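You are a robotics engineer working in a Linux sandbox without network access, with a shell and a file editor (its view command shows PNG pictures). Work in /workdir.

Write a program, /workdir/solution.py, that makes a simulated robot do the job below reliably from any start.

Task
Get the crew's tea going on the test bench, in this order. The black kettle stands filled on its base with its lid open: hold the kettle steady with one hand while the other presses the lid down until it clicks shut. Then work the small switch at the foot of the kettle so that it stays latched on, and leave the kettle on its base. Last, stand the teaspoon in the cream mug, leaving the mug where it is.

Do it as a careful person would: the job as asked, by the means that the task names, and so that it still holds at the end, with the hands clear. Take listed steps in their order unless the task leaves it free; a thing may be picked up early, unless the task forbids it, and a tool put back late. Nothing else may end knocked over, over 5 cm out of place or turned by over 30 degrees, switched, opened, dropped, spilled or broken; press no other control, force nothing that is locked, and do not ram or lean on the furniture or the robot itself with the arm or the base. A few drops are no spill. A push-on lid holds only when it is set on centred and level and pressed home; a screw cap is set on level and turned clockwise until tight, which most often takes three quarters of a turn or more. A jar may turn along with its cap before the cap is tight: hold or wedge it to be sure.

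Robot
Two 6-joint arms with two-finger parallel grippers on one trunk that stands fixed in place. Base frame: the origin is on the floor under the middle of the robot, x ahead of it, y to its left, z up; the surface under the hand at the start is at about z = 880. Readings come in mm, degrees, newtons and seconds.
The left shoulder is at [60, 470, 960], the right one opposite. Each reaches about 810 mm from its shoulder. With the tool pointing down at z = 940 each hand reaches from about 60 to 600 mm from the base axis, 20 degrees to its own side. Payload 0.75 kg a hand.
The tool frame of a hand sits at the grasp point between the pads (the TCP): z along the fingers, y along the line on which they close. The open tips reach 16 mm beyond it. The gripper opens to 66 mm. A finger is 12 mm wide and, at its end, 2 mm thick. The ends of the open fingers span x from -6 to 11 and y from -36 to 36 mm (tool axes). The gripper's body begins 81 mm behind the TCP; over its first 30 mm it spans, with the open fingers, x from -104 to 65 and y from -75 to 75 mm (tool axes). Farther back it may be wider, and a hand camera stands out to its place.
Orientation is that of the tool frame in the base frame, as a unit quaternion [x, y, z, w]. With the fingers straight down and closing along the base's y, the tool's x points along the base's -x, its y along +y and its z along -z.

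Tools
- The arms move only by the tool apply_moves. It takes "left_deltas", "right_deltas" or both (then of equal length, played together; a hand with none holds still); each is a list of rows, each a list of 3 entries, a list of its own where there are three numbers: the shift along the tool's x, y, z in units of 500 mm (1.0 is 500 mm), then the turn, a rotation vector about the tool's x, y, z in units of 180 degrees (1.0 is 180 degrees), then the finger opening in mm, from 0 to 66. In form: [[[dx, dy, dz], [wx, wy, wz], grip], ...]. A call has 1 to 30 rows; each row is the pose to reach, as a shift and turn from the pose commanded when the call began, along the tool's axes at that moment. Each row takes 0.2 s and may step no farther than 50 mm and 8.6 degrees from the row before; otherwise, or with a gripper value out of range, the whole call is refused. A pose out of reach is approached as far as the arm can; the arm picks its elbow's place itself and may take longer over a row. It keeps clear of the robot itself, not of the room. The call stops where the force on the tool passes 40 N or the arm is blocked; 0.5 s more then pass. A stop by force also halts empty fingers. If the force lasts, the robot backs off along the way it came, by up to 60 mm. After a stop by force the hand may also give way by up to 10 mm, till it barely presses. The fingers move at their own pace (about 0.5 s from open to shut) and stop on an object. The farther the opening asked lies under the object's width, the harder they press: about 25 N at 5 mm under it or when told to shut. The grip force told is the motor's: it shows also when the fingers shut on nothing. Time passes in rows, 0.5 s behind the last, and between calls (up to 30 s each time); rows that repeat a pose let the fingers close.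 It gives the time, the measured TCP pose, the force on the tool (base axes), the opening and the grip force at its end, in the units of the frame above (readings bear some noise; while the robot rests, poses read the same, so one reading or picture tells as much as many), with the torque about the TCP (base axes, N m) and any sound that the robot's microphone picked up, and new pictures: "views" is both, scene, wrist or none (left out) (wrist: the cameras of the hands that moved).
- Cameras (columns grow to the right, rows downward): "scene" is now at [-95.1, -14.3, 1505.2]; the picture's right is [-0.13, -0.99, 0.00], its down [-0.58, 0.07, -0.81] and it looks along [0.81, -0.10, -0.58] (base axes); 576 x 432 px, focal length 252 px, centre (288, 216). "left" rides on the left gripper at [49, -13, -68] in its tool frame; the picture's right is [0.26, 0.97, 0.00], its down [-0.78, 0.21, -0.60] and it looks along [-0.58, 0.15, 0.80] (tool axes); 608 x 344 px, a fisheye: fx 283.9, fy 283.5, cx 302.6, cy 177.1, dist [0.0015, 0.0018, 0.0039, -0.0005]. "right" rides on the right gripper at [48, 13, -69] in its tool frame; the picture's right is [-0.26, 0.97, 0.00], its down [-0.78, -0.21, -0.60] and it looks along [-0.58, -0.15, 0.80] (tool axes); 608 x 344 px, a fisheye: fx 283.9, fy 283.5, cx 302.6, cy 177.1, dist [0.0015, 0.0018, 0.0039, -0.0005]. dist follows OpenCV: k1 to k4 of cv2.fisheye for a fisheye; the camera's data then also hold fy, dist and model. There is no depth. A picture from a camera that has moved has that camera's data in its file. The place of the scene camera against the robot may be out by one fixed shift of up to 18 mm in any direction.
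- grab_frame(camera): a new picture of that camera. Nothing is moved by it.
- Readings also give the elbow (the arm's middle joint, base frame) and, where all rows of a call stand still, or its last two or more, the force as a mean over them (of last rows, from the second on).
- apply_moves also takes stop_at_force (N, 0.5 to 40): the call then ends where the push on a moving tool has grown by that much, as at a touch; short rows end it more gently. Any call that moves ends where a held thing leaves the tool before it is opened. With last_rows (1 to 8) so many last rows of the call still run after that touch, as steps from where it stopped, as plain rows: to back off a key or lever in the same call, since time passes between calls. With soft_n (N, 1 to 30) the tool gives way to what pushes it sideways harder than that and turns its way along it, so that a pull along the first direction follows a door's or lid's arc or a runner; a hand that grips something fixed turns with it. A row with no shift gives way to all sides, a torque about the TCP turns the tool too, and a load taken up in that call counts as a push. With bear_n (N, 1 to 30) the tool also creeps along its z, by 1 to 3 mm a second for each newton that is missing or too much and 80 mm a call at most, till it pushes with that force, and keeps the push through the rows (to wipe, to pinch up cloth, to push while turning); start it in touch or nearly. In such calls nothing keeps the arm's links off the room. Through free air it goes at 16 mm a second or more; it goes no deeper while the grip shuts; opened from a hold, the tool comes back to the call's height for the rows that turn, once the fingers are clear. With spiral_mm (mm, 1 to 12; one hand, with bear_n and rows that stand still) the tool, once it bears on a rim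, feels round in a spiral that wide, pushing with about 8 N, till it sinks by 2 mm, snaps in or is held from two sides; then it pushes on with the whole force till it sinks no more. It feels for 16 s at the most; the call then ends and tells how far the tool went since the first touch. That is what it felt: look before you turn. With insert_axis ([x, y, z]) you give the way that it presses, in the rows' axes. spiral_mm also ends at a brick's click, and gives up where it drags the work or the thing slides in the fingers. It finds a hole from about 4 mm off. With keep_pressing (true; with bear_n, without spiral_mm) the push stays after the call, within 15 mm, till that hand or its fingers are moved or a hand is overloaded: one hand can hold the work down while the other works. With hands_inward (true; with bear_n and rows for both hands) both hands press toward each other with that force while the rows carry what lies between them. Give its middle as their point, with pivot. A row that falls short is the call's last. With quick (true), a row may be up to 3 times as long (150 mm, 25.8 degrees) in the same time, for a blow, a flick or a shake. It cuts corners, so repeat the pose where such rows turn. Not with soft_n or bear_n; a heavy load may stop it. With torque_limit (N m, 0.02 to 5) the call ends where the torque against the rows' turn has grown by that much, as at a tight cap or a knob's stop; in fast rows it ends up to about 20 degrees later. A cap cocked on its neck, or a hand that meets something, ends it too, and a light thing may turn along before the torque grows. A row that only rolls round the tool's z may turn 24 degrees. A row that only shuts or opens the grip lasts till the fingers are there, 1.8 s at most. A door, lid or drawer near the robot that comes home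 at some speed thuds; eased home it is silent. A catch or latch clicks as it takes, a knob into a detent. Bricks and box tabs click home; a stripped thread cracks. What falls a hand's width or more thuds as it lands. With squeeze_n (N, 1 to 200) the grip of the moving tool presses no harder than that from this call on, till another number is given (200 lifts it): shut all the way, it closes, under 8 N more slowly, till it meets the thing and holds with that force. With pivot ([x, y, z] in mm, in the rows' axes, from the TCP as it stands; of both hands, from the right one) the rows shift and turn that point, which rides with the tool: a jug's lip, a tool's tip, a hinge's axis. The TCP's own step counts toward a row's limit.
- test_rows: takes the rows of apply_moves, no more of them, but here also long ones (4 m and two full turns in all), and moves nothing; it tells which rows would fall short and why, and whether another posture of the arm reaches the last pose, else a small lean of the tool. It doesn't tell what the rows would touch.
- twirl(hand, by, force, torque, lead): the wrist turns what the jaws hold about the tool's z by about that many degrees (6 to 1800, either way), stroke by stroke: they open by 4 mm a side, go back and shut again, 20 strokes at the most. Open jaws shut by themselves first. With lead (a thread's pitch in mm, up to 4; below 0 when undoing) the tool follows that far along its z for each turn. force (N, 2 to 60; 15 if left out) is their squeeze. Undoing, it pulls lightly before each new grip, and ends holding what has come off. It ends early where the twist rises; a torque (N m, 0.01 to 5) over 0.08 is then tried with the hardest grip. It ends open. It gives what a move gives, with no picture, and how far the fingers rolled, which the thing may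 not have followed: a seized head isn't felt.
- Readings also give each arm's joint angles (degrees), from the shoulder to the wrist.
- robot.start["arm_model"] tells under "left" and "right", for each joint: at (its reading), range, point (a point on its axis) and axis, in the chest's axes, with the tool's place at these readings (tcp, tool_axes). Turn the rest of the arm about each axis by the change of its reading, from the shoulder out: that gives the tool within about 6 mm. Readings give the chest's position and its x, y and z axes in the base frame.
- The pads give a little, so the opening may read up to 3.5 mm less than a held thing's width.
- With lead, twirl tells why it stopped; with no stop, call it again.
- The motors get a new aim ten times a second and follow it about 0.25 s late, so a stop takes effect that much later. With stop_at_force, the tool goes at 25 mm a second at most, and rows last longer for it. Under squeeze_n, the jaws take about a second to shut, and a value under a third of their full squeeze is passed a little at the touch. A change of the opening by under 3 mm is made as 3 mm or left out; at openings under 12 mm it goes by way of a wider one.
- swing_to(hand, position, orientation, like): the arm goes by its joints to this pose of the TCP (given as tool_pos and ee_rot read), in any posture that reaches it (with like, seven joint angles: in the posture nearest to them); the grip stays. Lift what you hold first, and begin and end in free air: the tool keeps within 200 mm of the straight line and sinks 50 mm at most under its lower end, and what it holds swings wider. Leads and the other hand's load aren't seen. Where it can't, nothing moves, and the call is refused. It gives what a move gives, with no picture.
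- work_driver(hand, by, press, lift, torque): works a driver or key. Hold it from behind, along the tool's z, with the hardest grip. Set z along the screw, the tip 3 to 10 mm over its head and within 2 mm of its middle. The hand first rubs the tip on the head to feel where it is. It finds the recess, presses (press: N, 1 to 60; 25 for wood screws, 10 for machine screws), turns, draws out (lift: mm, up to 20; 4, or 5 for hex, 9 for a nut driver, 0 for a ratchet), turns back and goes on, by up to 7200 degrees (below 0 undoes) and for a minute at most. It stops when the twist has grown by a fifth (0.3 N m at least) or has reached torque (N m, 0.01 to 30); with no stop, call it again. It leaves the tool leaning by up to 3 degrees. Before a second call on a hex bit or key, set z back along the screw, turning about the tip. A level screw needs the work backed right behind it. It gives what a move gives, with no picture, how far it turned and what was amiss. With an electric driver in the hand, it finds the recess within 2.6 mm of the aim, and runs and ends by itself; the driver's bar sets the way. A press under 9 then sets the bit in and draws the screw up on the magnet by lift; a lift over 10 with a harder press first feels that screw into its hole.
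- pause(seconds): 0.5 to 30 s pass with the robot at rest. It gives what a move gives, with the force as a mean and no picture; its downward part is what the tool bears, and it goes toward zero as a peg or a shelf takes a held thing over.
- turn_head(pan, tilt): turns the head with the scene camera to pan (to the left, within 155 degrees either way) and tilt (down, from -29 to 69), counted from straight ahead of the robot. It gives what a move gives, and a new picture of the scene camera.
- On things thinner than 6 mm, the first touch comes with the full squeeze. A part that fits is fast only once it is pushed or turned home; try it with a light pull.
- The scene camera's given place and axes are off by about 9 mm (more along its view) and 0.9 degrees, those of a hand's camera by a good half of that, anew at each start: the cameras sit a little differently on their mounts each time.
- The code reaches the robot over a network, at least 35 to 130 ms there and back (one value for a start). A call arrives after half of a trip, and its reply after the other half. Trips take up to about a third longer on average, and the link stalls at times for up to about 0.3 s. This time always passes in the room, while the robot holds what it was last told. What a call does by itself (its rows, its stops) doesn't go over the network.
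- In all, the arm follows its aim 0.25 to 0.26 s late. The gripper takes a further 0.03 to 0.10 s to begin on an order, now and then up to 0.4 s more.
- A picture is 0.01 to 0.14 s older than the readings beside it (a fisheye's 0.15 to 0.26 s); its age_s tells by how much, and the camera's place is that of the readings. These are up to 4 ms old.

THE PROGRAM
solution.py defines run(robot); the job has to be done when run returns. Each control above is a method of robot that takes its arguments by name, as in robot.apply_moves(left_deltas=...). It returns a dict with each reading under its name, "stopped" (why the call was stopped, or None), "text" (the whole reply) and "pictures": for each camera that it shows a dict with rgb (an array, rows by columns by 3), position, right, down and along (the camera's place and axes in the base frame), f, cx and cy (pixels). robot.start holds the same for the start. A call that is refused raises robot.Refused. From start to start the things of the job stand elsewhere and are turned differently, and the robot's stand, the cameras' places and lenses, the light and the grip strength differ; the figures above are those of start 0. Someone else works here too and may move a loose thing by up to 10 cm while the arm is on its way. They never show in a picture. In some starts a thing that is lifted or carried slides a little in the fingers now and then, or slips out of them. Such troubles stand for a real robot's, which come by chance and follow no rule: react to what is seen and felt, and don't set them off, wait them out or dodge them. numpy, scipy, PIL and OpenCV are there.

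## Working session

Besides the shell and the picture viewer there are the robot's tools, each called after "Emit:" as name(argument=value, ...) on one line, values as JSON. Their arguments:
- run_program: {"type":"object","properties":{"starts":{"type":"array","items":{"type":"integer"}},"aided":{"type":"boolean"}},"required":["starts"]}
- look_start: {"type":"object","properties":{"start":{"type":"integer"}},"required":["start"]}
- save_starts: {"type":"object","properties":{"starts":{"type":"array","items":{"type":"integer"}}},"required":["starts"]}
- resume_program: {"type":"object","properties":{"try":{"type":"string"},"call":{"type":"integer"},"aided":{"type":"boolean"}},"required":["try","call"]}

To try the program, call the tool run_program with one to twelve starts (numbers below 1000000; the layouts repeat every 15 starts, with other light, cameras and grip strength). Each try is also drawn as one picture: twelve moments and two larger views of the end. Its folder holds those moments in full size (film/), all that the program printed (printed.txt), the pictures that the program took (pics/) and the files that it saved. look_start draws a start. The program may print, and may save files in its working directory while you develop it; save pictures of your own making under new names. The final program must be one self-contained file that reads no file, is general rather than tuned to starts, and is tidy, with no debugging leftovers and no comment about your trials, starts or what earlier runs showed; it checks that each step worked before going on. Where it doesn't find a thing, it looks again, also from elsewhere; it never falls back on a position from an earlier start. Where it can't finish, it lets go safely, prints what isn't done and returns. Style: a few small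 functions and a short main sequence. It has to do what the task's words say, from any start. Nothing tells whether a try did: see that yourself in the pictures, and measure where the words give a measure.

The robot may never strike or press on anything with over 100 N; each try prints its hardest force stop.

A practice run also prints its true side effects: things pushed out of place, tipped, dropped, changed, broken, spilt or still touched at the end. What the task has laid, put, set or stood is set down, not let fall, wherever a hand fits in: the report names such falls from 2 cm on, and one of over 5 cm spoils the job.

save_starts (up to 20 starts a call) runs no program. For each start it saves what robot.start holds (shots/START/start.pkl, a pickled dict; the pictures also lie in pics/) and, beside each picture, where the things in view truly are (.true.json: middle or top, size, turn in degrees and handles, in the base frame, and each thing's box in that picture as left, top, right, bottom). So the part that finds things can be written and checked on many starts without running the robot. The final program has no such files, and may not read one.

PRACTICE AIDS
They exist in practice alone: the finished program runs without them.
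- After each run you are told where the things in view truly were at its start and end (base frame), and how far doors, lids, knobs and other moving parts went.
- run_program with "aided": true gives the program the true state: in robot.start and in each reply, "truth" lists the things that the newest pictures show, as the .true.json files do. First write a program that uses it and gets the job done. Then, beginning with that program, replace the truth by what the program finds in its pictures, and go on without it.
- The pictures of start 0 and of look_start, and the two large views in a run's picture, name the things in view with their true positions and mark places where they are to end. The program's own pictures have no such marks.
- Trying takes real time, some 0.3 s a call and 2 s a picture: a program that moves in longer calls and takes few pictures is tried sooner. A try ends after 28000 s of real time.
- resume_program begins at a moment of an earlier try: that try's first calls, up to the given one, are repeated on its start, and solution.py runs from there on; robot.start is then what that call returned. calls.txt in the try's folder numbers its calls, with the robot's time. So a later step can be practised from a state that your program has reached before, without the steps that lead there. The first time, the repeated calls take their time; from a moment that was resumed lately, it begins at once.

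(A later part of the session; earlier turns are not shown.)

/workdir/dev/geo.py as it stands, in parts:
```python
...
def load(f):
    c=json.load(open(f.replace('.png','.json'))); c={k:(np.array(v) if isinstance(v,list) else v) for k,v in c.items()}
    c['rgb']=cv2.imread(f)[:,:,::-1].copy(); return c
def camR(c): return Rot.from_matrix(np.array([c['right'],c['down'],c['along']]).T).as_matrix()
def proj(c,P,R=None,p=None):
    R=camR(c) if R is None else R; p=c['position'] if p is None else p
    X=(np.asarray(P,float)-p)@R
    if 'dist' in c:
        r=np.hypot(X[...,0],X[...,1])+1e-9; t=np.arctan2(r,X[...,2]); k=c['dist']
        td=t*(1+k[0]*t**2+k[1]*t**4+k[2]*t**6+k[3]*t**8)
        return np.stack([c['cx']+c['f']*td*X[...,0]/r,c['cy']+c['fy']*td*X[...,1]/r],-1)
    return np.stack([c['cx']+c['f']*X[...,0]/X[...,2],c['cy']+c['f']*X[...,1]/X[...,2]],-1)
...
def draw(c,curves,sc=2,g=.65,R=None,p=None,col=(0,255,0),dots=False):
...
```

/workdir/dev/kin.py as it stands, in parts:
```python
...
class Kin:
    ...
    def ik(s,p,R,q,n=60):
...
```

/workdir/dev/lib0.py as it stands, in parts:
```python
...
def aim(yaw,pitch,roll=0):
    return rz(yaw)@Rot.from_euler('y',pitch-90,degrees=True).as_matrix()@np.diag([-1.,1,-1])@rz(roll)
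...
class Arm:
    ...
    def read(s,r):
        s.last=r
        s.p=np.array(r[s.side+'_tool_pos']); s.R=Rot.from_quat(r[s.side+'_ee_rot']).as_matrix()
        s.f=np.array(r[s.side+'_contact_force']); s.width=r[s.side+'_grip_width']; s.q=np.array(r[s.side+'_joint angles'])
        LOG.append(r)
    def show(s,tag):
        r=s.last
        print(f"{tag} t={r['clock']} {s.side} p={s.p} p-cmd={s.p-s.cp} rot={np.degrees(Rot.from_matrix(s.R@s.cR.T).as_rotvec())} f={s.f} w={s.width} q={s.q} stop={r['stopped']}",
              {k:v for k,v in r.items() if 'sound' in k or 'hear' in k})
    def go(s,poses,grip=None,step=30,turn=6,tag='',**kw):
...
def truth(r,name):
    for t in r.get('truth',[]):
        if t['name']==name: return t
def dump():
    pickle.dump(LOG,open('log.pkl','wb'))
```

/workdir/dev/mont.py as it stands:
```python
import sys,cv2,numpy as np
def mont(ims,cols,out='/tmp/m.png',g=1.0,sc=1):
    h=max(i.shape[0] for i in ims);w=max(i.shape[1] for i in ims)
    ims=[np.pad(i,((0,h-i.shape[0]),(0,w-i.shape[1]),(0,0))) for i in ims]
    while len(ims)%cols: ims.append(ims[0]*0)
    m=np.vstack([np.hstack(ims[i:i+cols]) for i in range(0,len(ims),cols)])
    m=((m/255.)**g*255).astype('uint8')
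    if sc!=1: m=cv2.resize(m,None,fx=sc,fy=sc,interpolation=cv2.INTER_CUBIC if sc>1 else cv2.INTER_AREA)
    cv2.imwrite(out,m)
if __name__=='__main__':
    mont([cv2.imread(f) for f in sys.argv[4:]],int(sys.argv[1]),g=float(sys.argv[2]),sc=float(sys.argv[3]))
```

View /tmp/m.png

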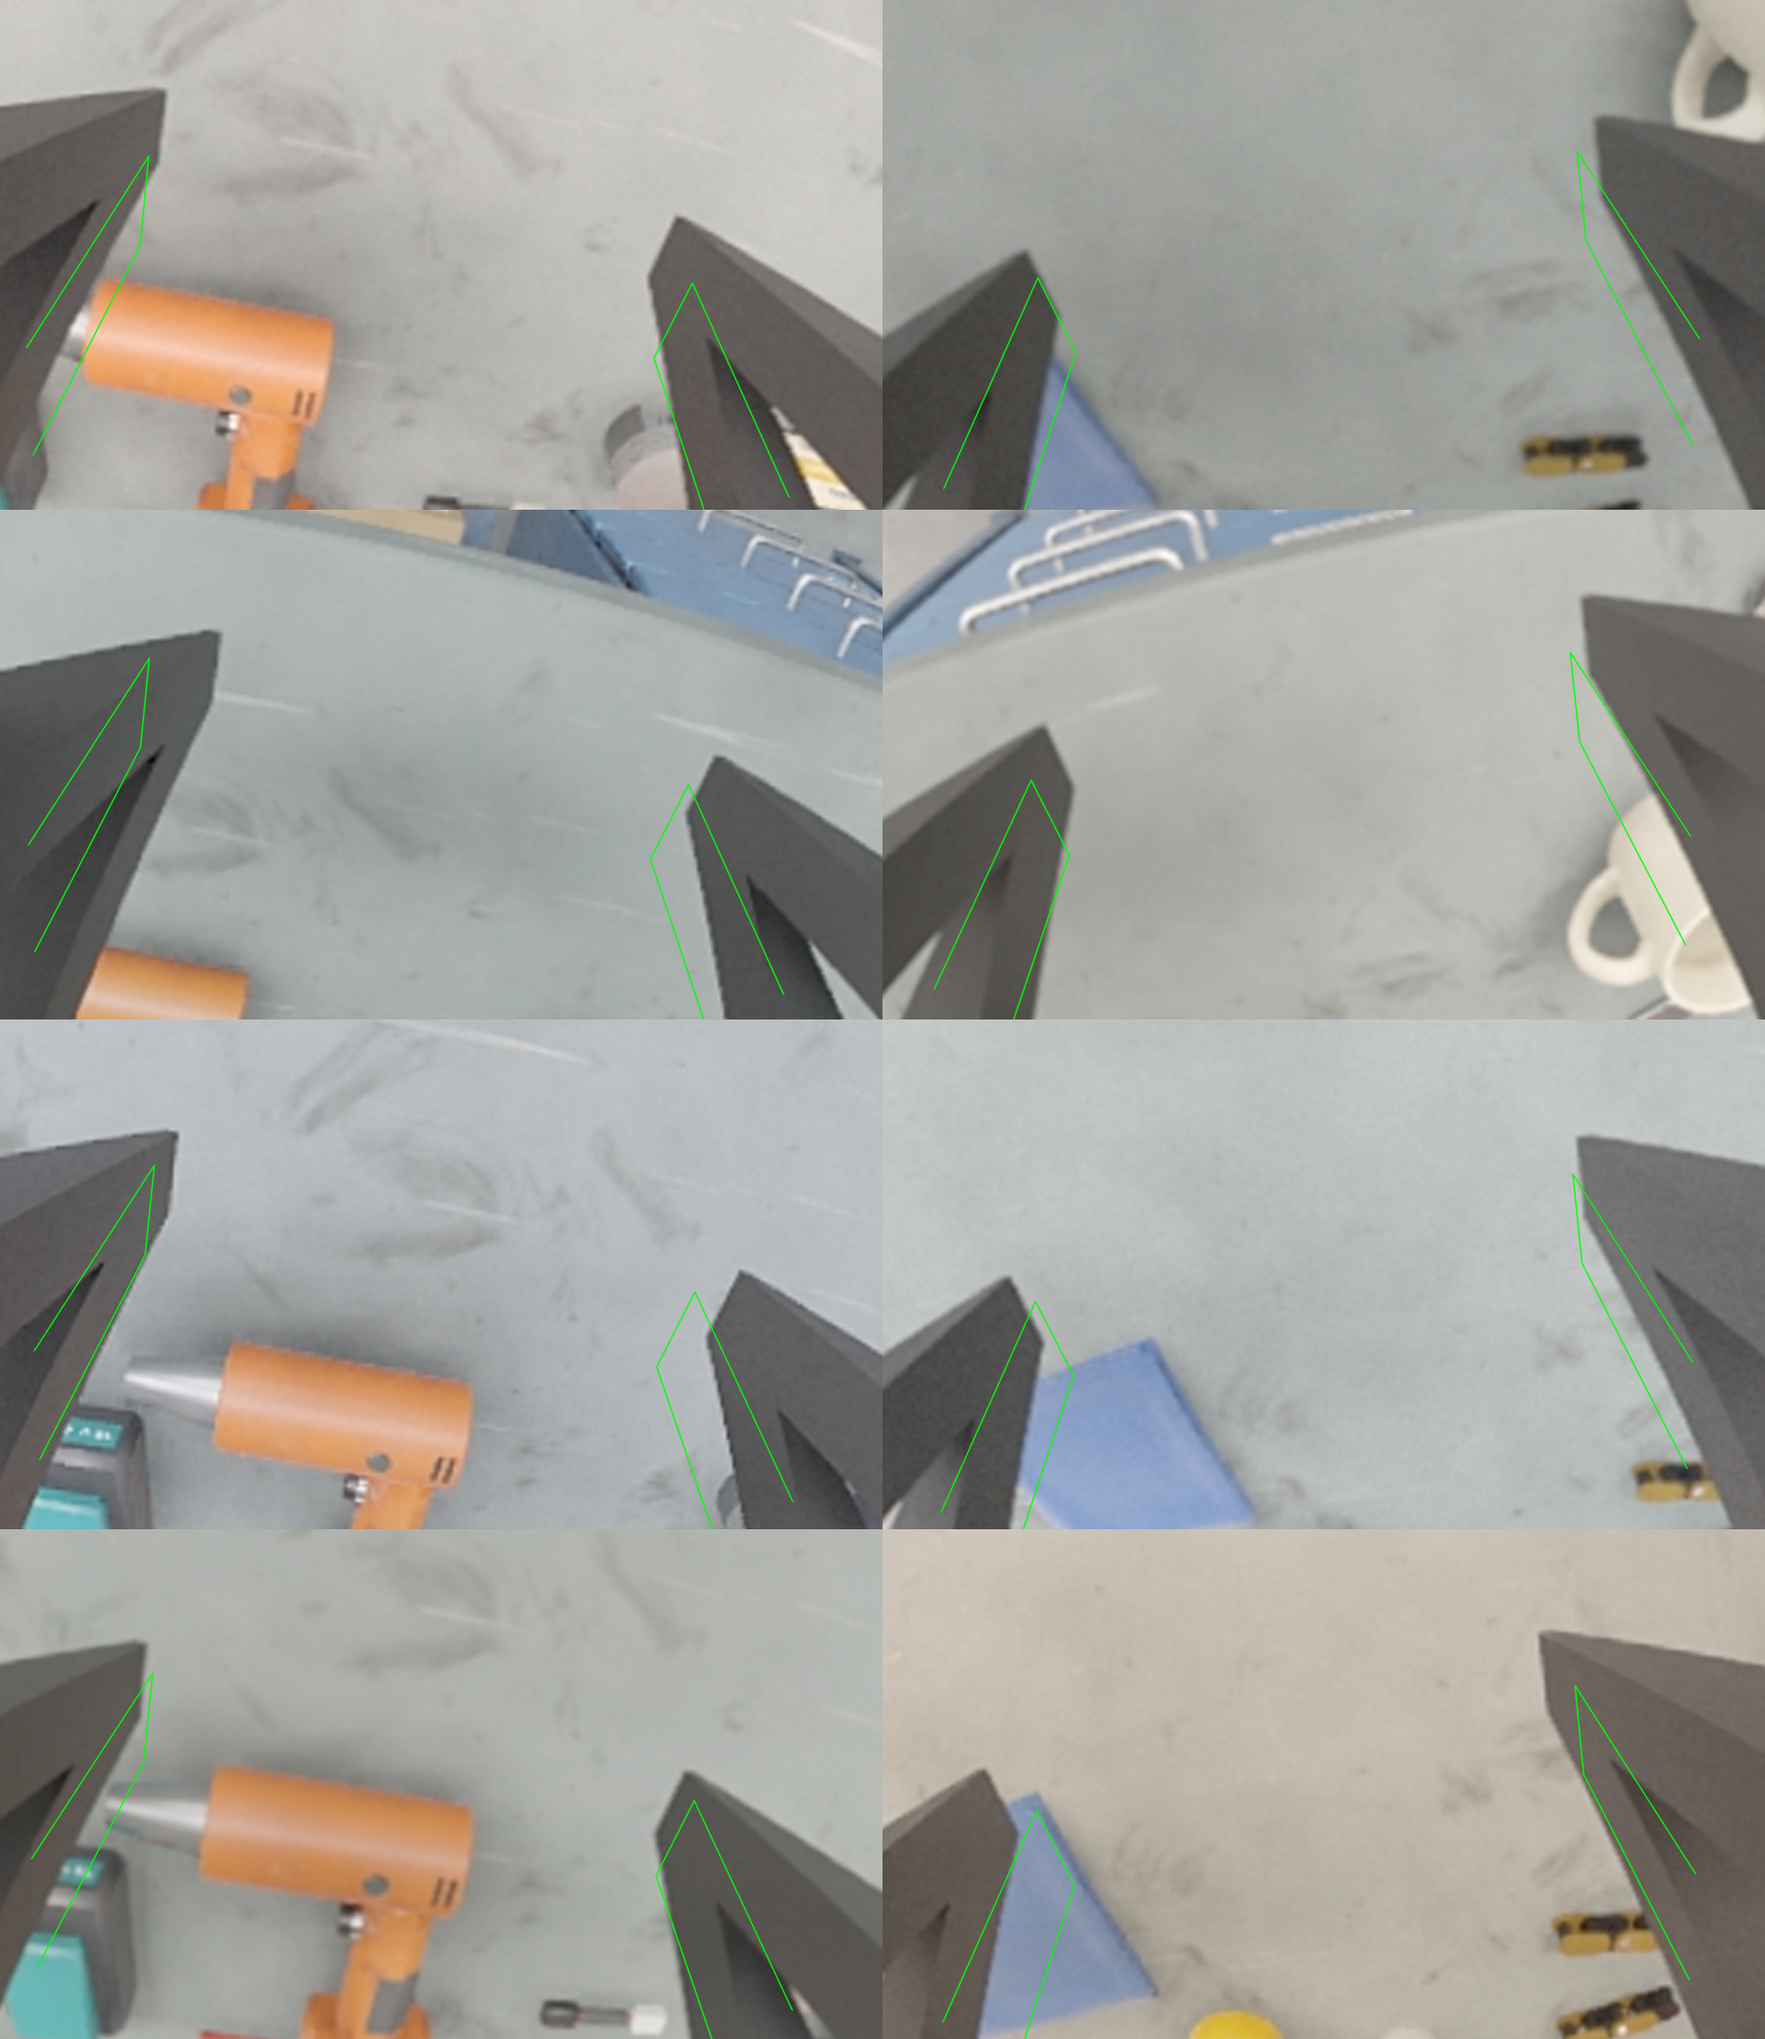

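Emit:
save_starts(starts=[15,16,17,18,19,20,21,22,23,24,25,26,27,28,29,30,31,32,33,34])

```text
shots/15: start.pkl, pics/000_scene.true.json, pics/000_right.true.json, pics/000_left.true.json
shots/16: start.pkl, pics/000_scene.true.json, pics/000_right.true.json, pics/000_left.true.json
shots/17: start.pkl, pics/000_scene.true.json, pics/000_right.true.json, pics/000_left.true.json
shots/18: start.pkl, pics/000_scene.true.json, pics/000_right.true.json, pics/000_left.true.json
shots/19: start.pkl, pics/000_scene.true.json, pics/000_right.true.json, pics/000_left.true.json
shots/20: start.pkl, pics/000_scene.true.json, pics/000_right.true.json, pics/000_left.true.json
shots/21: start.pkl, pics/000_scene.true.json, pics/000_right.true.json, pics/000_left.true.json
shots/22: start.pkl, pics/000_scene.true.json, pics/000_right.true.json, pics/000_left.true.json
shots/23: start.pkl, pics/000_scene.true.json, pics/000_right.true.json, pics/000_left.true.json
shots/24: start.pkl, pics/000_scene.true.json, pics/000_right.true.json, pics/000_left.true.json
shots/25: start.pkl, pics/000_scene.true.json, pics/000_right.true.json, pics/000_left.true.json
shots/26: start.pkl, pics/000_scene.true.json, pics/000_right.true.json, pics/000_left.true.json
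shots/27: start.pkl, pics/000_scene.true.json, pics/000_right.true.json, pics/000_left.true.json
shots/28: start.pkl, pics/000_scene.true.json, pics/000_right.true.json, pics/000_left.true.json
shots/29: start.pkl, pics/000_scene.true.json, pics/000_right.true.json, pics/000_left.true.json
shots/30: start.pkl, pics/000_scene.true.json, pics/000_right.true.json, pics/000_left.true.json
shots/31: start.pkl, pics/000_scene.true.json, pics/000_right.true.json, pics/000_left.true.json
shots/32: start.pkl, pics/000_scene.true.json, pics/000_right.true.json, pics/000_left.true.json
shots/33: start.pkl, pics/000_scene.true.json, pics/000_right.true.json, pics/000_left.true.json
shots/34: start.pkl, pics/000_scene.true.json, pics/000_right.true.json, pics/000_left.true.json
```

Emit:
save_starts(starts=[35,36,37,38,39,40,41,42,43,44,45,46,47,48,49,50,51,52,53,54])

```text
shots/35: start.pkl, pics/000_scene.true.json, pics/000_right.true.json, pics/000_left.true.json
shots/36: start.pkl, pics/000_scene.true.json, pics/000_right.true.json, pics/000_left.true.json
shots/37: start.pkl, pics/000_scene.true.json, pics/000_right.true.json, pics/000_left.true.json
shots/38: start.pkl, pics/000_scene.true.json, pics/000_right.true.json, pics/000_left.true.json
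shots/39: start.pkl, pics/000_scene.true.json, pics/000_right.true.json, pics/000_left.true.json
shots/40: start.pkl, pics/000_scene.true.json, pics/000_right.true.json, pics/000_left.true.json
shots/41: start.pkl, pics/000_scene.true.json, pics/000_right.true.json, pics/000_left.true.json
shots/42: start.pkl, pics/000_scene.true.json, pics/000_right.true.json, pics/000_left.true.json
shots/43: start.pkl, pics/000_scene.true.json, pics/000_right.true.json, pics/000_left.true.json
shots/44: start.pkl, pics/000_scene.true.json, pics/000_right.true.json, pics/000_left.true.json
shots/45: start.pkl, pics/000_scene.true.json, pics/000_right.true.json, pics/000_left.true.json
shots/46: start.pkl, pics/000_scene.true.json, pics/000_right.true.json, pics/000_left.true.json
shots/47: start.pkl, pics/000_scene.true.json, pics/000_right.true.json, pics/000_left.true.json
shots/48: start.pkl, pics/000_scene.true.json, pics/000_right.true.json, pics/000_left.true.json
shots/49: start.pkl, pics/000_scene.true.json, pics/000_right.true.json, pics/000_left.true.json
shots/50: start.pkl, pics/000_scene.true.json, pics/000_right.true.json, pics/000_left.true.json
shots/51: start.pkl, pics/000_scene.true.json, pics/000_right.true.json, pics/000_left.true.json
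shots/52: start.pkl, pics/000_scene.true.json, pics/000_right.true.json, pics/000_left.true.json
shots/53: start.pkl, pics/000_scene.true.json, pics/000_right.true.json, pics/000_left.true.json
shots/54: start.pkl, pics/000_scene.true.json, pics/000_right.true.json, pics/000_left.true.json
```

```bash
cd /workdir/dev; cat > fing.py <<'E'
from geo import *
from scipy.ndimage import map_coordinates, gaussian_filter, gaussian_filter1d
from scipy.optimize import least_squares
from mont import mont
unit=lambda v:v/np.linalg.norm(v,axis=-1,keepdims=True)
C=[]
for s in range(55):
  d=pickle.load(open(f'../shots/{s}/start.pkl','rb'))
  for h in('left','right'):
    c=dict(d['pictures'][h]); p=np.array(d[h+'_tool_pos']);R=Rot.from_quat(d[h+'_ee_rot']).as_matrix()
    c['position']=(c['position']-p)@R
    for k in('right','down','along'): c[k]=c[k]@R
    c['L']=gaussian_filter(np.log(c['rgb'].mean(2)+8),.7); c['h']=h; c['d']=np.zeros(6); C.append(c)
for h in('left','right'): print(h,np.mean([c['position'] for c in C if c['h']==h],0),np.std([c['position'] for c in C if c['h']==h],0))
def poly(m,sg):
    P0=[m[0],m[1],-14];A=[m[2],m[3],m[4]];B=[m[5],m[6],m[7]];P1=[m[8],m[9],-24]
    return np.array([P0,A,B,P1])*[1,sg,1]
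def samples(m):
    X=[];T=[];S=[]
    for sg in(-1,1):
        P=poly(m,sg)
        for i,n in enumerate((10,5,12)):
            t=np.linspace(.15 if i==1 else .06,.85 if i==1 else .94,n)[:,None]; X.append(P[i]+t*(P[i+1]-P[i])); T.append(np.tile(P[i+1]-P[i],(n,1))*sg)
    return np.vstack(X),np.vstack(T)
def pose(c,d=None):
    d=c['d'] if d is None else d
    return Rot.from_rotvec(d[3:]).as_matrix()@camR(c),c['position']+d[:3]
def search(c,m,w):
    X,T=samples(m);R,p=pose(c);D=unit(X-p);N=unit(np.cross(T,D))*SG
    al=np.arange(-w,w+.1,.5)/284
    uv=proj(c,p+D[:,None]+al[None,:,None]*N[:,None],R,p)
    g=np.gradient(map_coordinates(c['L'],[uv[...,1],uv[...,0]],order=1),axis=1)
    k=g.argmax(1); i=np.arange(len(k))
    c['obs']=(unit(D+al[k][:,None]*N)@R); c['w']=np.clip(g[i,k]/.05,0,1)
    return g[i,k].mean()
def res(c,m,d):
    X,T=samples(m);R,p=pose(c,d);N=unit(np.cross(T,X-p))
    return np.r_[c['w']*np.sum(N*(c['obs']@R.T),1)*284,d[:3]/3*.5,d[3:]/.005*.5]
m=np.array([17,48,11,34,16,1,33,16,-8,33.])
SG=1
a=np.mean([search(c,m,10) for c in C[:10]]);SG=-1;b=np.mean([search(c,m,10) for c in C[:10]]); SG=1 if a>b else -1; print(a,b)
for w in(25,18,12,8,5,4,3):
    for c in C:
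        search(c,m,w); c['d']=least_squares(lambda d:res(c,m,d),c['d'],loss='cauchy',f_scale=w/5,x_scale=[1,1,1,.01,.01,.01]).x
    for h in('left','right'):
        mu=np.mean([c['d'] for c in C if c['h']==h],0)
        for c in C:
            if c['h']==h: c['d']-=mu
    m=least_squares(lambda m:np.concatenate([res(c,m,c['d']) for c in C]+[(m[[3,6,9,4,7]]-[34,33,33,16,16])*1]),m,loss='cauchy',f_scale=w/4).x
    print(w,m,np.median([np.median(abs(res(c,m,c['d']))) for c in C]),np.std([c['d'] for c in C],0)*[1,1,1,57,57,57])
for c in C: c['d']=least_squares(lambda d:res(c,m,d),c['d'],loss='cauchy',f_scale=1,x_scale=[1,1,1,.01,.01,.01]).x
print(np.round([np.median(abs(res(c,m,c['d']))) for c in C],2).tolist())
mont([draw(c,[poly(m,-1),poly(m,1)],1.5,R=pose(c)[0],p=pose(c)[1]) for c in C[20:24]],2)
E
python3 fing.py
```

```text
left [ 47.8 -12.7 -68.9] [0.5 0.3 0.4]
right [ 48.   12.6 -68.9] [0.5 0.5 0.2]
0.012106857278573404 0.13041797693997953
25 [ 13.3  53.4   8.6  33.9  17.7  -2.2  34.4  18.  -15.4  36.7] 0.8382472124087634 [3.7 3.2 5.2 0.9 0.5 1.5]
18 [ 13.2  53.5   8.1  34.3  18.8  -2.3  34.1  18.3 -17.2  37.9] 0.6916662667172709 [4.3 4.1 5.5 0.6 0.5 1.6]
12 [ 13.3  53.2   8.   34.4  18.9  -2.3  34.1  18.2 -17.4  38.2] 0.6044483775158059 [4.4 4.4 5.5 0.7 0.4 1.7]
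8 [ 13.4  53.    7.9  34.5  19.1  -2.3  34.1  18.1 -17.4  38.2] 0.5445269887222465 [4.5 4.6 5.5 0.7 0.3 1.7]
5 [ 13.5  52.7   7.8  34.6  19.3  -2.2  33.9  17.9 -17.8  38.5] 0.5324173543126686 [4.4 4.5 5.5 0.7 0.4 1.7]
4 [ 13.5  52.6   7.7  34.7  19.3  -2.3  34.   18.  -18.1  38.7] 0.5400975945512054 [4.4 4.5 5.5 0.7 0.4 1.7]
3 [ 13.4  52.8   7.7  34.7  19.3  -2.7  34.4  18.8 -18.2  38.8] 0.5061025899204832 [4.4 4.5 5.6 0.7 0.4 1.6]
[0.21, 0.2, 0.17, 0.22, 0.18, 0.23, 0.19, 0.18, 0.23, 0.19, 0.25, 0.13, 0.22, 0.17, 0.19, 0.23, 0.21, 0.18, 0.2, 0.2, 0.18, 0.18, 0.15, 0.18, 0.16, 0.23, 0.26, 0.25, 0.2, 0.18, 0.21, 0.21, 0.19, 0.25, 0.13, 0.16, 0.23, 0.11, 0.22, 0.25, 0.15, 0.22, 0.15, 0.17, 0.16, 0.21, 0.23, 0.22, 0.26, 0.19, 0.21, 0.19, 0.17, 0.23, 0.19, 0.19, 0.21, 0.19, 0.21, 0.17, 0.21, 0.22, 0.27, 0.15, 0.16, 0.26, 0.22, 0.23, 0.23, 0.2, 0.21, 0.24, 0.2, 0.23, 0.46, 0.2, 0.18, 0.21, 0.18, 0.17, 0.16, 0.19, 0.25, 0.19, 0.15, 0.25, 0.18, 0.18, 0.21, 0.2, 0.24, 0.21, 0.22, 0.13, 0.22, 0.21, 0.16, 0.2, 0.23, 0.24, 0.22, 0.18, 0.2, 0.2, 0.16, 0.22, 0.17, 0.17, 0.17, 0.16]
```

View /tmp/m.png

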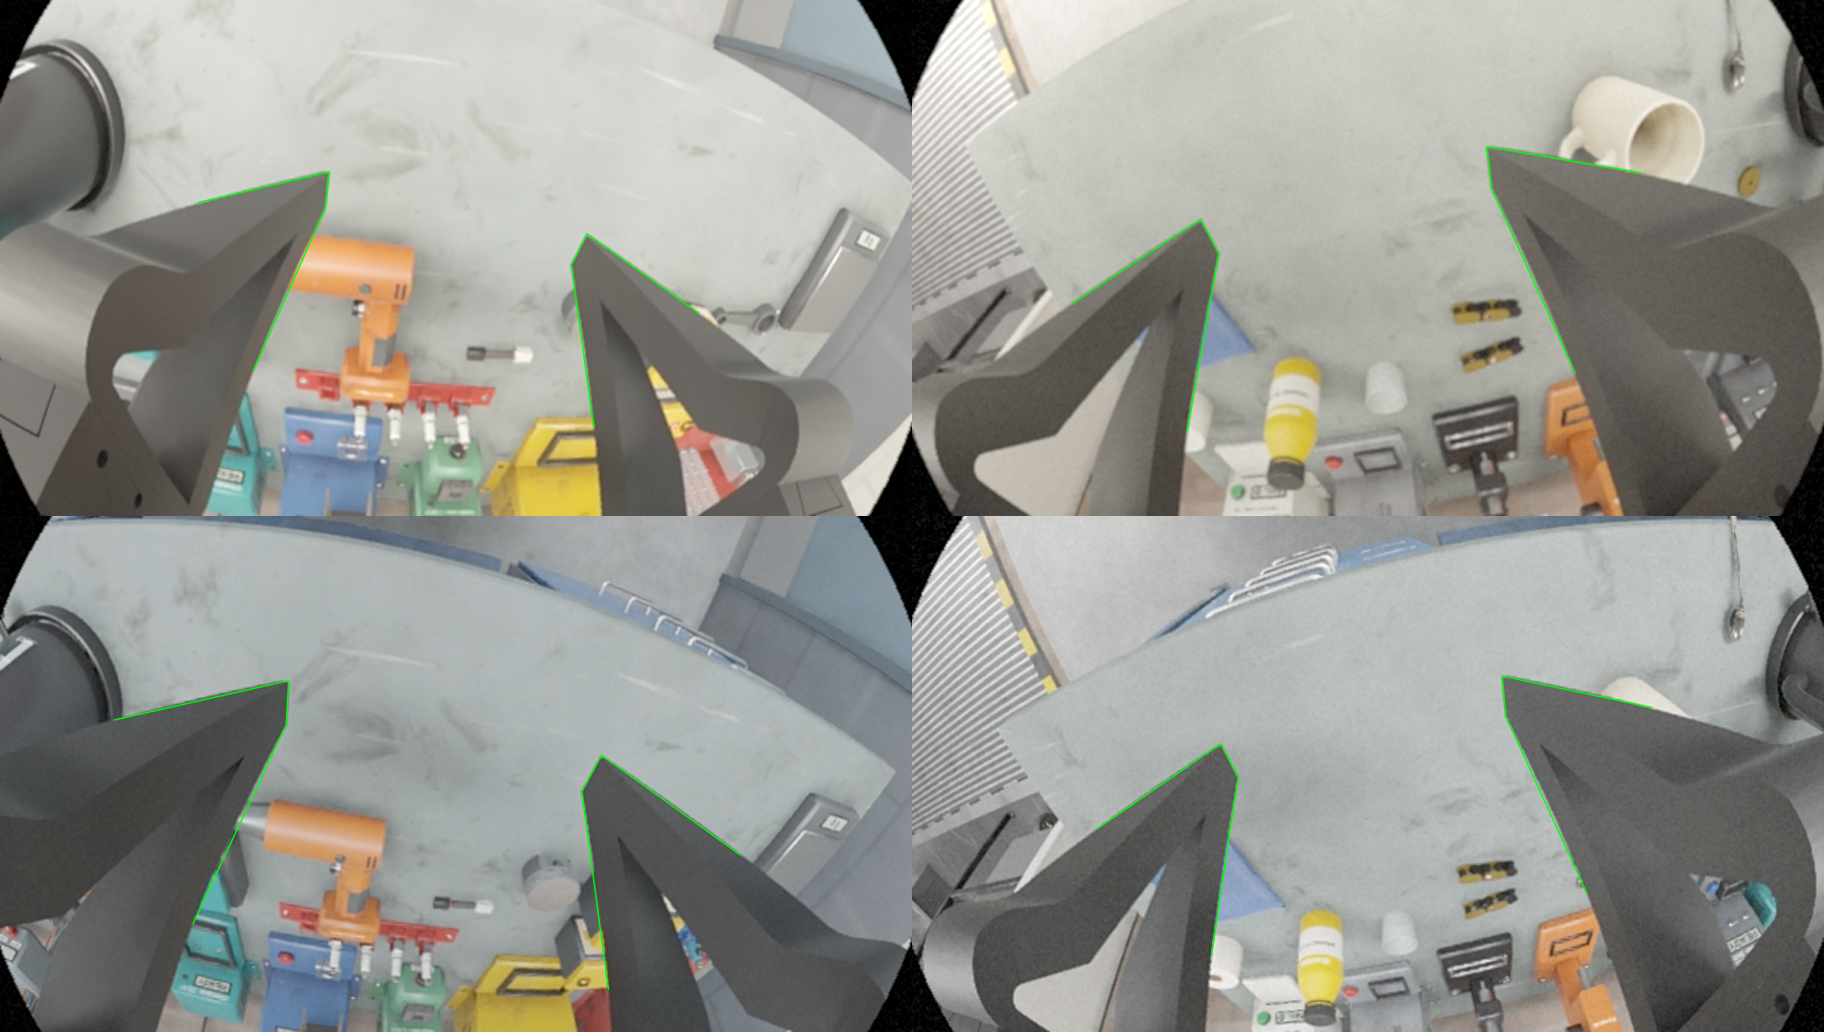

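```bash
cd /workdir/dev; cat >> fing.py <<'E'
def jac(f,x,h):
    f0=f(x); return f0,np.array([(f(x+np.eye(len(x))[i]*h[i])-f0)/h[i] for i in range(len(x))]).T
def poly(m,sg):
    m=m[:10] if sg<0 or len(m)==10 else m[10:]
    P0=[m[0],m[1],-14];A=[m[2],m[3],m[4]];B=[m[5],m[6],m[7]];P1=[m[8],m[9],-24]
    return np.array([P0,A,B,P1])*[1,sg,1]
for two in (0,1):
  if two: m=np.r_[m,m]
  n=len(m)
  for it in range(8):
    H=np.eye(n)*1e-3;g=np.zeros(n);st=[]
    for c in C:
        search(c,m,3)
        r,Jm=jac(lambda x:res(c,x[:n],x[n:]),np.r_[m,c['d']],[.01]*(n+3)+[1e-4]*3)
        w=1/(1+(r/.6)**2); w[-6:]=1
        A=Jm.T@(Jm*w[:,None]);b=Jm.T@(r*w);iv=np.linalg.inv(A[n:,n:])
        H+=A[:n,:n]-A[:n,n:]@iv@A[n:,:n]; g+=b[:n]-A[:n,n:]@iv@b[n:]; st.append((iv,A[n:,:n],b[n:]))
    dm=-np.linalg.solve(H,g); m=m+dm
    for c,(iv,B,b) in zip(C,st): c['d']=c['d']-iv@(b+B@dm)
  print(m,np.median([np.median(abs(res(c,m,c['d']))) for c in C]),np.std([c['d'] for c in C],0)*[1,1,1,57,57,57])
  for h in('left','right'): print(h,np.mean([c['d'] for c in C if c['h']==h],0)*[1,1,1,57,57,57],np.std([c['d'] for c in C if c['h']==h],0)*[1,1,1,57,57,57])
pickle.dump((m,[c['d'] for c in C]),open('fing.pkl','wb'))
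E
python3 fing.py | tail -6
```

```text
[20.7 28.8 18.8 24.9 -5.3 11.6 24.6 -6.   5.4 26.2] 0.023693689375192617 [3.3 4.1 4.1 0.2 0.1 0.3]
left [ 0.4  3.3 -0.3 -0.  -0.  -0.1] [3.3 2.5 4.6 0.2 0.1 0.3]
right [-0.4 -3.6  0.3 -0.   0.   0.1] [3.3 2.1 3.4 0.2 0.1 0.3]
[20.6 29.2 18.5 25.  -4.6 11.2 24.7 -5.3  4.9 26.3 20.7 29.1 18.8 25.1 -5.2 11.5 24.8 -5.8  5.2 26.5] 0.026786631838634486 [3.2 4.1 4.1 0.2 0.1 0.3]
left [ 0.4  3.3 -0.4  0.  -0.  -0.1] [3.1 2.5 4.5 0.2 0.1 0.3]
right [-0.4 -3.4  0.4 -0.   0.   0.1] [3.3 2.1 3.5 0.2 0.1 0.3]
```

```bash
cd /workdir/dev && sed -n '3,24p' kin.py | sed '/^K=/d' > kinlib.py && cat >> lib0.py <<'E'
def swing(a,p,R,seed,tag=''):
    K=Kin(a.robot.start['arm_model'][a.side],np.array(a.robot.start['chest position']))
    q,e=K.ik(np.array(p,float),R,seed); print('ik',q,e)
    r=a.robot.swing_to(hand=a.side,position=[float(x) for x in p],orientation=Rot.from_matrix(R).as_quat().tolist(),like=np.insert(q,2,0).tolist())
    a.read(r); a.cp,a.cR=np.array(p,float),R; a.show(tag); return r
E
tail -3 kinlib.py; cat > e4.py <<'E'
def run(robot):
    L,R=Arm(robot,'left'),Arm(robot,'right')
    k=np.array(truth(robot.start,'kettle lid')['pivot'])+[0,62,0]; k[2]=0
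    h=k+[0,-127,1045]
    W=dict(views='wrist')
    R.go([([330,-350,1200],aim(40,60,100))])
    R.go([(k+[-20,-200,1230],aim(80,15,180))],**W)
    R.go([(k+[-20,-230,1150],aim(80,15,180))],**W)
    R.go([(k+[-100,-170,1130],aim(50,25,180))],**W)
    R.go([(k+[-130,-110,1080],aim(40,35,170))],**W)
    R.go([(k+[-140,-90,1000],aim(35,50,160))],**W)
    R.go([(k+[-20,-230,1150],aim(80,25,180))],**W)
    R.go([(h-aim(80,40,180)[:,2]*60,aim(80,40,180))],**W)
    R.go([(k+[-60,-330,1200],aim(80,10,180))])
    swing(L,k+[-170,20,1220],aim(-10,10,-150),[85,0,90,115,-70,30],'swing')
    robot.grab_frame(camera='left')
    L.go([(k+[-170,0,1200],aim(0,5,-180))],**W)
    L.go([(k+[-170,-20,1120],aim(0,15,-180))],**W)
    L.go([(k+[-170,-60,1170],aim(10,0,-100))],**W)
    L.go([(k+[-110,-95,1172],aim(15,0,-98))],**W)
    L.go([(k+[-60,-100,1172],aim(15,0,-98))],**W); robot.grab_frame(camera='right')
    L.go([(k+[-30,-100,1172],aim(15,0,-98))],views='both'); 
    L.go([(k+[-100,-120,1180],aim(0,0,-180))]); robot.grab_frame(camera='right')
    R.go([(k+[-160,-240,1200],aim(90,-20,180))],**W)
    dump()
E
cat kinlib.py lib0.py e4.py > tmp.py; (echo "import numpy as np"; cat tmp.py) > ../solution.py
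```

```text
            Jm=np.vstack([np.cross(A,p0-P).T,200*A.T])
            d=np.degrees(np.linalg.solve(Jm.T@Jm+100*np.eye(6),Jm.T@e))
            q=np.clip(q+d*min(1,20/abs(d).max()),s.rng[:,0],s.rng[:,1])
```

Emit:
run_program(starts=[0], aided=true)

```text
start 0: the program crashed; ended at 0 s after 0 calls; force stops 0; side effects: none; picture: runs/007_start0/film.png
truly, at the start (base frame, mm): kettle middle [420.0, 69.0, 994.0], turned -90.0 degrees; kettle lid middle [421.0, 47.0, 1152.0], turned to 81.7 degrees (shut 0.0, open 82.0); kettle switch middle [323.0, 45.0, 918.0], turned to 0.0 degrees (shut 0.0, open 14.0); teaspoon middle [413.0, -152.0, 887.0], turned -23.0 degrees; mug middle [367.0, -311.0, 927.0], turned -53.0 degrees; heat gun middle [599.0, 414.0, 908.0], turned -90.0 degrees; lid middle [660.0, -630.0, 1023.0], turned -90.0 degrees; chain link middle [614.0, -431.0, 890.0], turned to 0.0 degrees (shut -50.0, open 50.0); chain link middle [617.0, -415.0, 890.0], turned to -0.0 degrees (shut -50.0, open 50.0); chain offcut middle [622.0, -392.0, 890.0], turned -101.0 degrees; piston middle [560.0, 700.0, 902.0], turned -90.0 degrees; chain link middle [626.0, -369.0, 890.0], turned to -0.0 degrees (shut -50.0, open 50.0); brake fluid bottle middle [660.0, -630.0, 954.0], turned -90.0 degrees
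truly, at the end (base frame, mm): kettle middle [420.0, 69.0, 994.0], turned -90.0 degrees; kettle lid middle [421.0, 47.0, 1152.0], turned to 81.7 degrees (shut 0.0, open 82.0); kettle switch middle [323.0, 45.0, 918.0], turned to 0.0 degrees (shut 0.0, open 14.0); teaspoon middle [413.0, -152.0, 887.0], turned -23.0 degrees; mug middle [367.0, -311.0, 927.0], turned -53.0 degrees; heat gun middle [599.0, 414.0, 908.0], turned -90.0 degrees; lid middle [660.0, -630.0, 1023.0], turned -90.0 degrees; chain link middle [614.0, -431.0, 890.0], turned to 0.0 degrees (shut -50.0, open 50.0); chain link middle [617.0, -415.0, 890.0], turned to -0.0 degrees (shut -50.0, open 50.0); chain offcut middle [622.0, -392.0, 890.0], turned -101.0 degrees; piston middle [560.0, 700.0, 902.0], turned -90.0 degrees; chain link middle [626.0, -369.0, 890.0], turned to -0.0 degrees (shut -50.0, open 50.0); brake fluid bottle middle [660.0, -630.0, 954.0], turned -90.0 degrees
truly, parts that move: kettle lid turns from 0 (shut) to 82 (open) degrees: 81.7 at the start, 81.7 to 81.7 on the way, 81.7 at the end; kettle switch turns from 0 (shut) to 14 (open) degrees: 0 at the start, 0 to 0 on the way, 0 at the end; chain link turns from -50 (shut) to 50 (open) degrees: 0 at the start, 0 to 0 on the way, 0 at the end; chain link turns from -50 (shut) to 50 (open) degrees: -0 at the start, -0 to -0 on the way, -0 at the end; chain link turns from -50 (shut) to 50 (open) degrees: -0 at the start, -0 to -0 on the way, -0 at the end
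Traceback (most recent call last):
  File "solution.py", line 2, in <module>
    S=pickle.load(open('/workdir/shots/0/start.pkl','rb'))
      ^^^^^^
NameError: name 'pickle' is not defined. Did you forget to import 'pickle'?
```

```bash
cd /workdir/dev && sed -n '/^J=/,/return q,np/p' kin.py > kinlib.py; cat lib0.py kinlib.py e4.py > ../solution.py; python3 -c "exec(open('../solution.py').read())"
```

```text
(no output)
```

Emit:
run_program(starts=[0], aided=true)

```text
start 0: the program ran to its end; ended at 36 s after 21 calls; force stops 0; side effects: none; picture: runs/008_start0/film.png
truly, at the start (base frame, mm): kettle middle [420.0, 69.0, 994.0], turned -90.0 degrees; kettle lid middle [421.0, 47.0, 1152.0], turned to 81.7 degrees (shut 0.0, open 82.0); kettle switch middle [323.0, 45.0, 918.0], turned to 0.0 degrees (shut 0.0, open 14.0); teaspoon middle [413.0, -152.0, 887.0], turned -23.0 degrees; mug middle [367.0, -311.0, 927.0], turned -53.0 degrees; heat gun middle [599.0, 414.0, 908.0], turned -90.0 degrees; lid middle [660.0, -630.0, 1023.0], turned -90.0 degrees; chain link middle [614.0, -431.0, 890.0], turned to 0.0 degrees (shut -50.0, open 50.0); chain link middle [617.0, -415.0, 890.0], turned to -0.0 degrees (shut -50.0, open 50.0); chain offcut middle [622.0, -392.0, 890.0], turned -101.0 degrees; piston middle [560.0, 700.0, 902.0], turned -90.0 degrees; chain link middle [626.0, -369.0, 890.0], turned to -0.0 degrees (shut -50.0, open 50.0); brake fluid bottle middle [660.0, -630.0, 954.0], turned -90.0 degrees
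truly, at the end (base frame, mm): kettle middle [420.0, 69.0, 994.0], turned -90.0 degrees; kettle lid middle [421.0, 47.0, 1152.0], turned to 81.7 degrees (shut 0.0, open 82.0); kettle switch middle [323.0, 45.0, 918.0], turned to 0.0 degrees (shut 0.0, open 14.0); teaspoon middle [413.0, -152.0, 887.0], turned -23.0 degrees; mug middle [367.0, -311.0, 927.0], turned -53.0 degrees; kettle base middle [420.0, 100.0, 891.0], turned -90.0 degrees; ride height shim middle [545.0, -40.0, 883.0], turned -90.0 degrees; data logger middle [610.0, 70.0, 919.0], turned -82.0 degrees; fairing fastener middle [590.0, -264.0, 886.0], turned -62.0 degrees; used brake pad middle [621.0, -80.0, 883.0], turned -102.0 degrees; chain offcut middle [622.0, -392.0, 890.0], turned -101.0 degrees
truly, parts that move: kettle lid turns from 0 (shut) to 82 (open) degrees: 81.7 at the start, 81.7 to 81.7 on the way, 81.7 at the end; kettle switch turns from 0 (shut) to 14 (open) degrees: 0 at the start, 0 to 0 on the way, 0 at the end; chain link turns from -50 (shut) to 50 (open) degrees: 0 at the start, 0 to 0 on the way, 0 at the end; chain link turns from -50 (shut) to 50 (open) degrees: -0 at the start, -0 to -0 on the way, -0 at the end; chain link turns from -50 (shut) to 50 (open) degrees: -0 at the start, -0 to -0 on the way, -0 at the end; chain link turns from -50 (shut) to 50 (open) degrees: 0 at the start, 0 to 0 on the way, 0 at the end; rivet press lever turns from 0 (shut) to 80 (open) degrees: -0 at the start, -0 to -0 on the way, -0 at the end; rivet press ram slides from 0 (shut) to 46 (open) mm: -0 at the start, -0 to -0 on the way, -0 at the end
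[8.9 9.  1.7] w=66.0 q=[ 54.2 -10.3   0.  112.1   4.6  13.6 174.9] stop=None {}
 t=9.9 right p=[ 336.   -78.6 1118.4] p-cmd=[ 46.  -68.6  38.4] rot=[12.1 -0.8 11. ] f=[8.3 6.3 0.9] w=66.0 q=[ 54.5 -10.3   0.  112.1   3.4  13.6 174.9] stop=None {}
 t=10.9 right p=[ 331.2  -70.8 1102.9] p-cmd=[ 51.2 -80.8 102.9] rot=[24.3 -4.6  9.7] f=[ -5.6 -10.1  -4.7] w=66.0 q=[ 55.5  -8.3   0.  110.9   2.6  16.7 174.7] stop=None {}
 t=13.2 right p=[ 467.7 -238.  1195. ] p-cmd=[  67.7 -108.    45. ] rot=[24.1 -4.   9.5] f=[-13.5  -0.7  -3.8] w=66.0 q=[ 4.6  9.8  0.  89.4 90.3 84.5 78.9] stop=None {}
 t=14.4 right p=[ 473.9 -158.8 1161.1] p-cmd=[ 61.9 -86.5  77.5] rot=[25.1 -4.1 10. ] f=[-14.6  -5.1  -4.6] w=66.0 q=[16.  13.7  0.  81.3 76.2 72.5 87.3] stop=None {}
 t=16.5 right p=[ 449.9 -355.  1191.6] p-cmd=[  89.9 -125.    -8.4] rot=[24.4 -3.6  9.4] f=[10.  -1.3  1.8] w=66.0 q=[-11.4  10.7   0.   99.3 100.5 105.   71.4] stop=None {}
ik [ 90.7  -8.3 100.4  99.7 -80.4  60.5] 0.03505159432529402
swing t=20.9 left p=[ 250.5  120.2 1219.7] p-cmd=[ 0.5  0.2 -0.3] rot=[-0.   0.2 -0.2] f=[1.7 0.9 3.4] w=66.0 q=[ 90.6  -8.3   0.  100.4  99.9 -80.2  60.4] stop=None {}
 t=22.9 left p=[ 249.8  100.2 1192.9] p-cmd=[-0.2  0.2 -7.1] rot=[1.1 0.5 0. ] f=[ 1.5 15.4 -5.6] w=66.0 q=[ 91.4   2.7   0.   96.   95.6 -90.6  97.6] stop=None {}
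 t=24.0 left p=[ 248.7   80.  1122. ] p-cmd=[-1.3  0.   2. ] rot=[-0.   0.1  0. ] f=[-0.6 -1.   6.3] w=66.0 q=[ 90.6   7.8   0.   96.7 104.8 -86.9 104.2] stop=None {}
 t=27.4 left p=[ 250.9   40.  1163.4] p-cmd=[ 0.9  0.  -6.6] rot=[0.5 0.6 0.1] f=[ 2.3 19.5 -4. ] w=66.0 q=[  90.7   22.3    0.    77.3   92.3 -100.4   19.1] stop=None {}
 t=28.6 left p=[ 308.4    4.8 1163.6] p-cmd=[-1.6 -0.2 -8.4] rot=[0.7 0.4 0. ] f=[-3.8 24.9 -5. ] w=66.0 q=[ 83.9  34.7   0.   56.9  90.5 -98.8   8.8] stop=None {}
 t=29.6 left p=[ 359.6   -1.4 1164. ] p-cmd=[-0.4 -1.4 -8. ] rot=[0.9 0.8 0.1] f=[-7.2 28.4 -6.8] w=66.0 q=[ 78.5  38.7   0.   49.7  90.4 -93.5   5.3] stop=None {}
 t=30.5 left p=[ 390.5   -0.8 1164.3] p-cmd=[ 0.5 -0.8 -7.7] rot=[1.  0.7 0.1] f=[-8.  27.7 -7.1] w=66.0 q=[ 75.3  40.8   0.   45.9  90.4 -90.4   3.5] stop=None {}
 t=33.8 left p=[ 322.4  -28.3 1153.7] p-cmd=[  2.4  -8.3 -26.3] rot=[3.  1.  0.4] f=[  3.6 -27.6   3.3] w=66.0 q=[ 82.8  30.9   0.   64.8  90.2 -83.2  92.7] stop=None {}
 t=35.6 right p=[ 339.4 -289.6 1215.3] p-cmd=[  79.4 -149.6   15.3] rot=[24.1 -3.   9.3] f=[12.9  2.2 -3.5] w=66.0 q=[  7.2   2.8   0.  123.9 125.2 118.2  58. ] stop=None {}
```

```bash
cd /workdir/runs/008_start0; python3 -c "
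import pickle
L=pickle.load(open('log.pkl','rb'))
for r in L:
    x=[l for l in r['text'].split('\n') if not l.startswith(('left','right','chest','head','clock'))]
    if x: print(r['clock'],x,[k for k in r if not k.startswith(('left','right','chest','head','clock'))])
"; head -5 printed.txt | cut -c1-200; ls pics | grep png | tr '\n' ' '; cd pics; python3 ../../../dev/mont.py 3 0.65 1 002_right.png 003_right.png 004_right.png 011_left.png 014_left.png 015_left.png 016_left.png 018_left.png 018_scene.png 017_right.png 020_right.png 021_right.png
```

```text
 t=3.0 right p=[ 332.9 -349.3 1196.4] p-cmd=[ 2.9  0.7 -3.6] rot=[-0.5  0.9  0.4] f=[10.4  1.  10.5] w=66.0 q=[ 16.1 -24.5   0.   92.3  11.8  85.6  77.6] stop=None {}
 t=6.2 right p=[ 399.  -103.3 1230.3] p-cmd=[-1.  -3.3  0.3] rot=[-1.  -0.5  0. ] f=[-0.6 -0.7  4.2] w=66.0 q=[ 30.2  -1.1   0.   86.6  66.3  53.  107.6] stop=None {}
 t=7.3 right p=[ 404.4 -128.3 1139.5] p-cmd=[  4.4   1.7 -10.5] rot=[-1.2  0.8 -0. ] f=[8.9 5.8 2.6] w=66.0 q=[ 26.2  -1.1   0.  103.7  79.2  52.1  86.8] stop=None {}
 t=9.2 right p=[ 337.   -78.9 1118.3] p-cmd=[ 17.   -8.9 -11.7] rot=[-0.4  0.3  5.4] f=[8.9 9.  1.7] w=66.0 q=[ 54.2 -10.3   0.  112.1   4.6  13.6 174.9] stop=None {}
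 t=9.9 right p=[ 336.   -78.6 1118.4] p-cmd=[ 46.  -68.6  38.4] rot=[12.1 -0.8 11. ] f=[8.3 6.3 0.9] w=66.0 q=[ 54.5 -10.3   0.  112.1   3.4  13.6 174.9] stop=None {}
000_left.png 000_right.png 000_scene.png 002_right.png 004_right.png 005_right.png 006_right.png 007_right.png 008_right.png 010_right.png 014_left.png 015_left.png 016_left.png 017_left.png 019_left.png 020_left.png 021_right.png 022_left.png 022_scene.png 024_right.png 025_right.png [ WARN:0@0.017] global loadsave.cpp:275 findDecoder imread_('003_right.png'): can't open/read file: check file path/integrity
[ WARN:0@0.024] global loadsave.cpp:275 findDecoder imread_('011_left.png'): can't open/read file: check file path/integrity
[ WARN:0@0.046] global loadsave.cpp:275 findDecoder imread_('018_left.png'): can't open/read file: check file path/integrity
[ WARN:0@0.046] global loadsave.cpp:275 findDecoder imread_('018_scene.png'): can't open/read file: check file path/integrity
[ WARN:0@0.046] global loadsave.cpp:275 findDecoder imread_('017_right.png'): can't open/read file: check file path/integrity
[ WARN:0@0.046] global loadsave.cpp:275 findDecoder imread_('020_right.png'): can't open/read file: check file path/integrity
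Traceback (most recent call last):
  File "/workdir/runs/008_start0/pics/../../../dev/mont.py", line 11, in <module>
    mont([cv2.imread(f) for f in sys.argv[4:]],int(sys.argv[1]),g=float(sys.argv[2]),sc=float(sys.argv[3]))
    ~~~~^^^^^^^^^^^^^^^^^^^^^^^^^^^^^^^^^^^^^^^^^^^^^^^^^^^^^^^^^^^^^^^^^^^^^^^^^^^^^^^^^^^^^^^^^^^^^^^^^^^
  File "/workdir/runs/008_start0/pics/../../../dev/mont.py", line 3, in mont
    h=max(i.shape[0] for i in ims);w=max(i.shape[1] for i in ims)
  File "/workdir/runs/008_start0/pics/../../../dev/mont.py", line 3, in <genexpr>
    h=max(i.shape[0] for i in ims);w=max(i.shape[1] for i in ims)
          ^^^^^^^
AttributeError: 'NoneType' object has no attribute 'shape'
```

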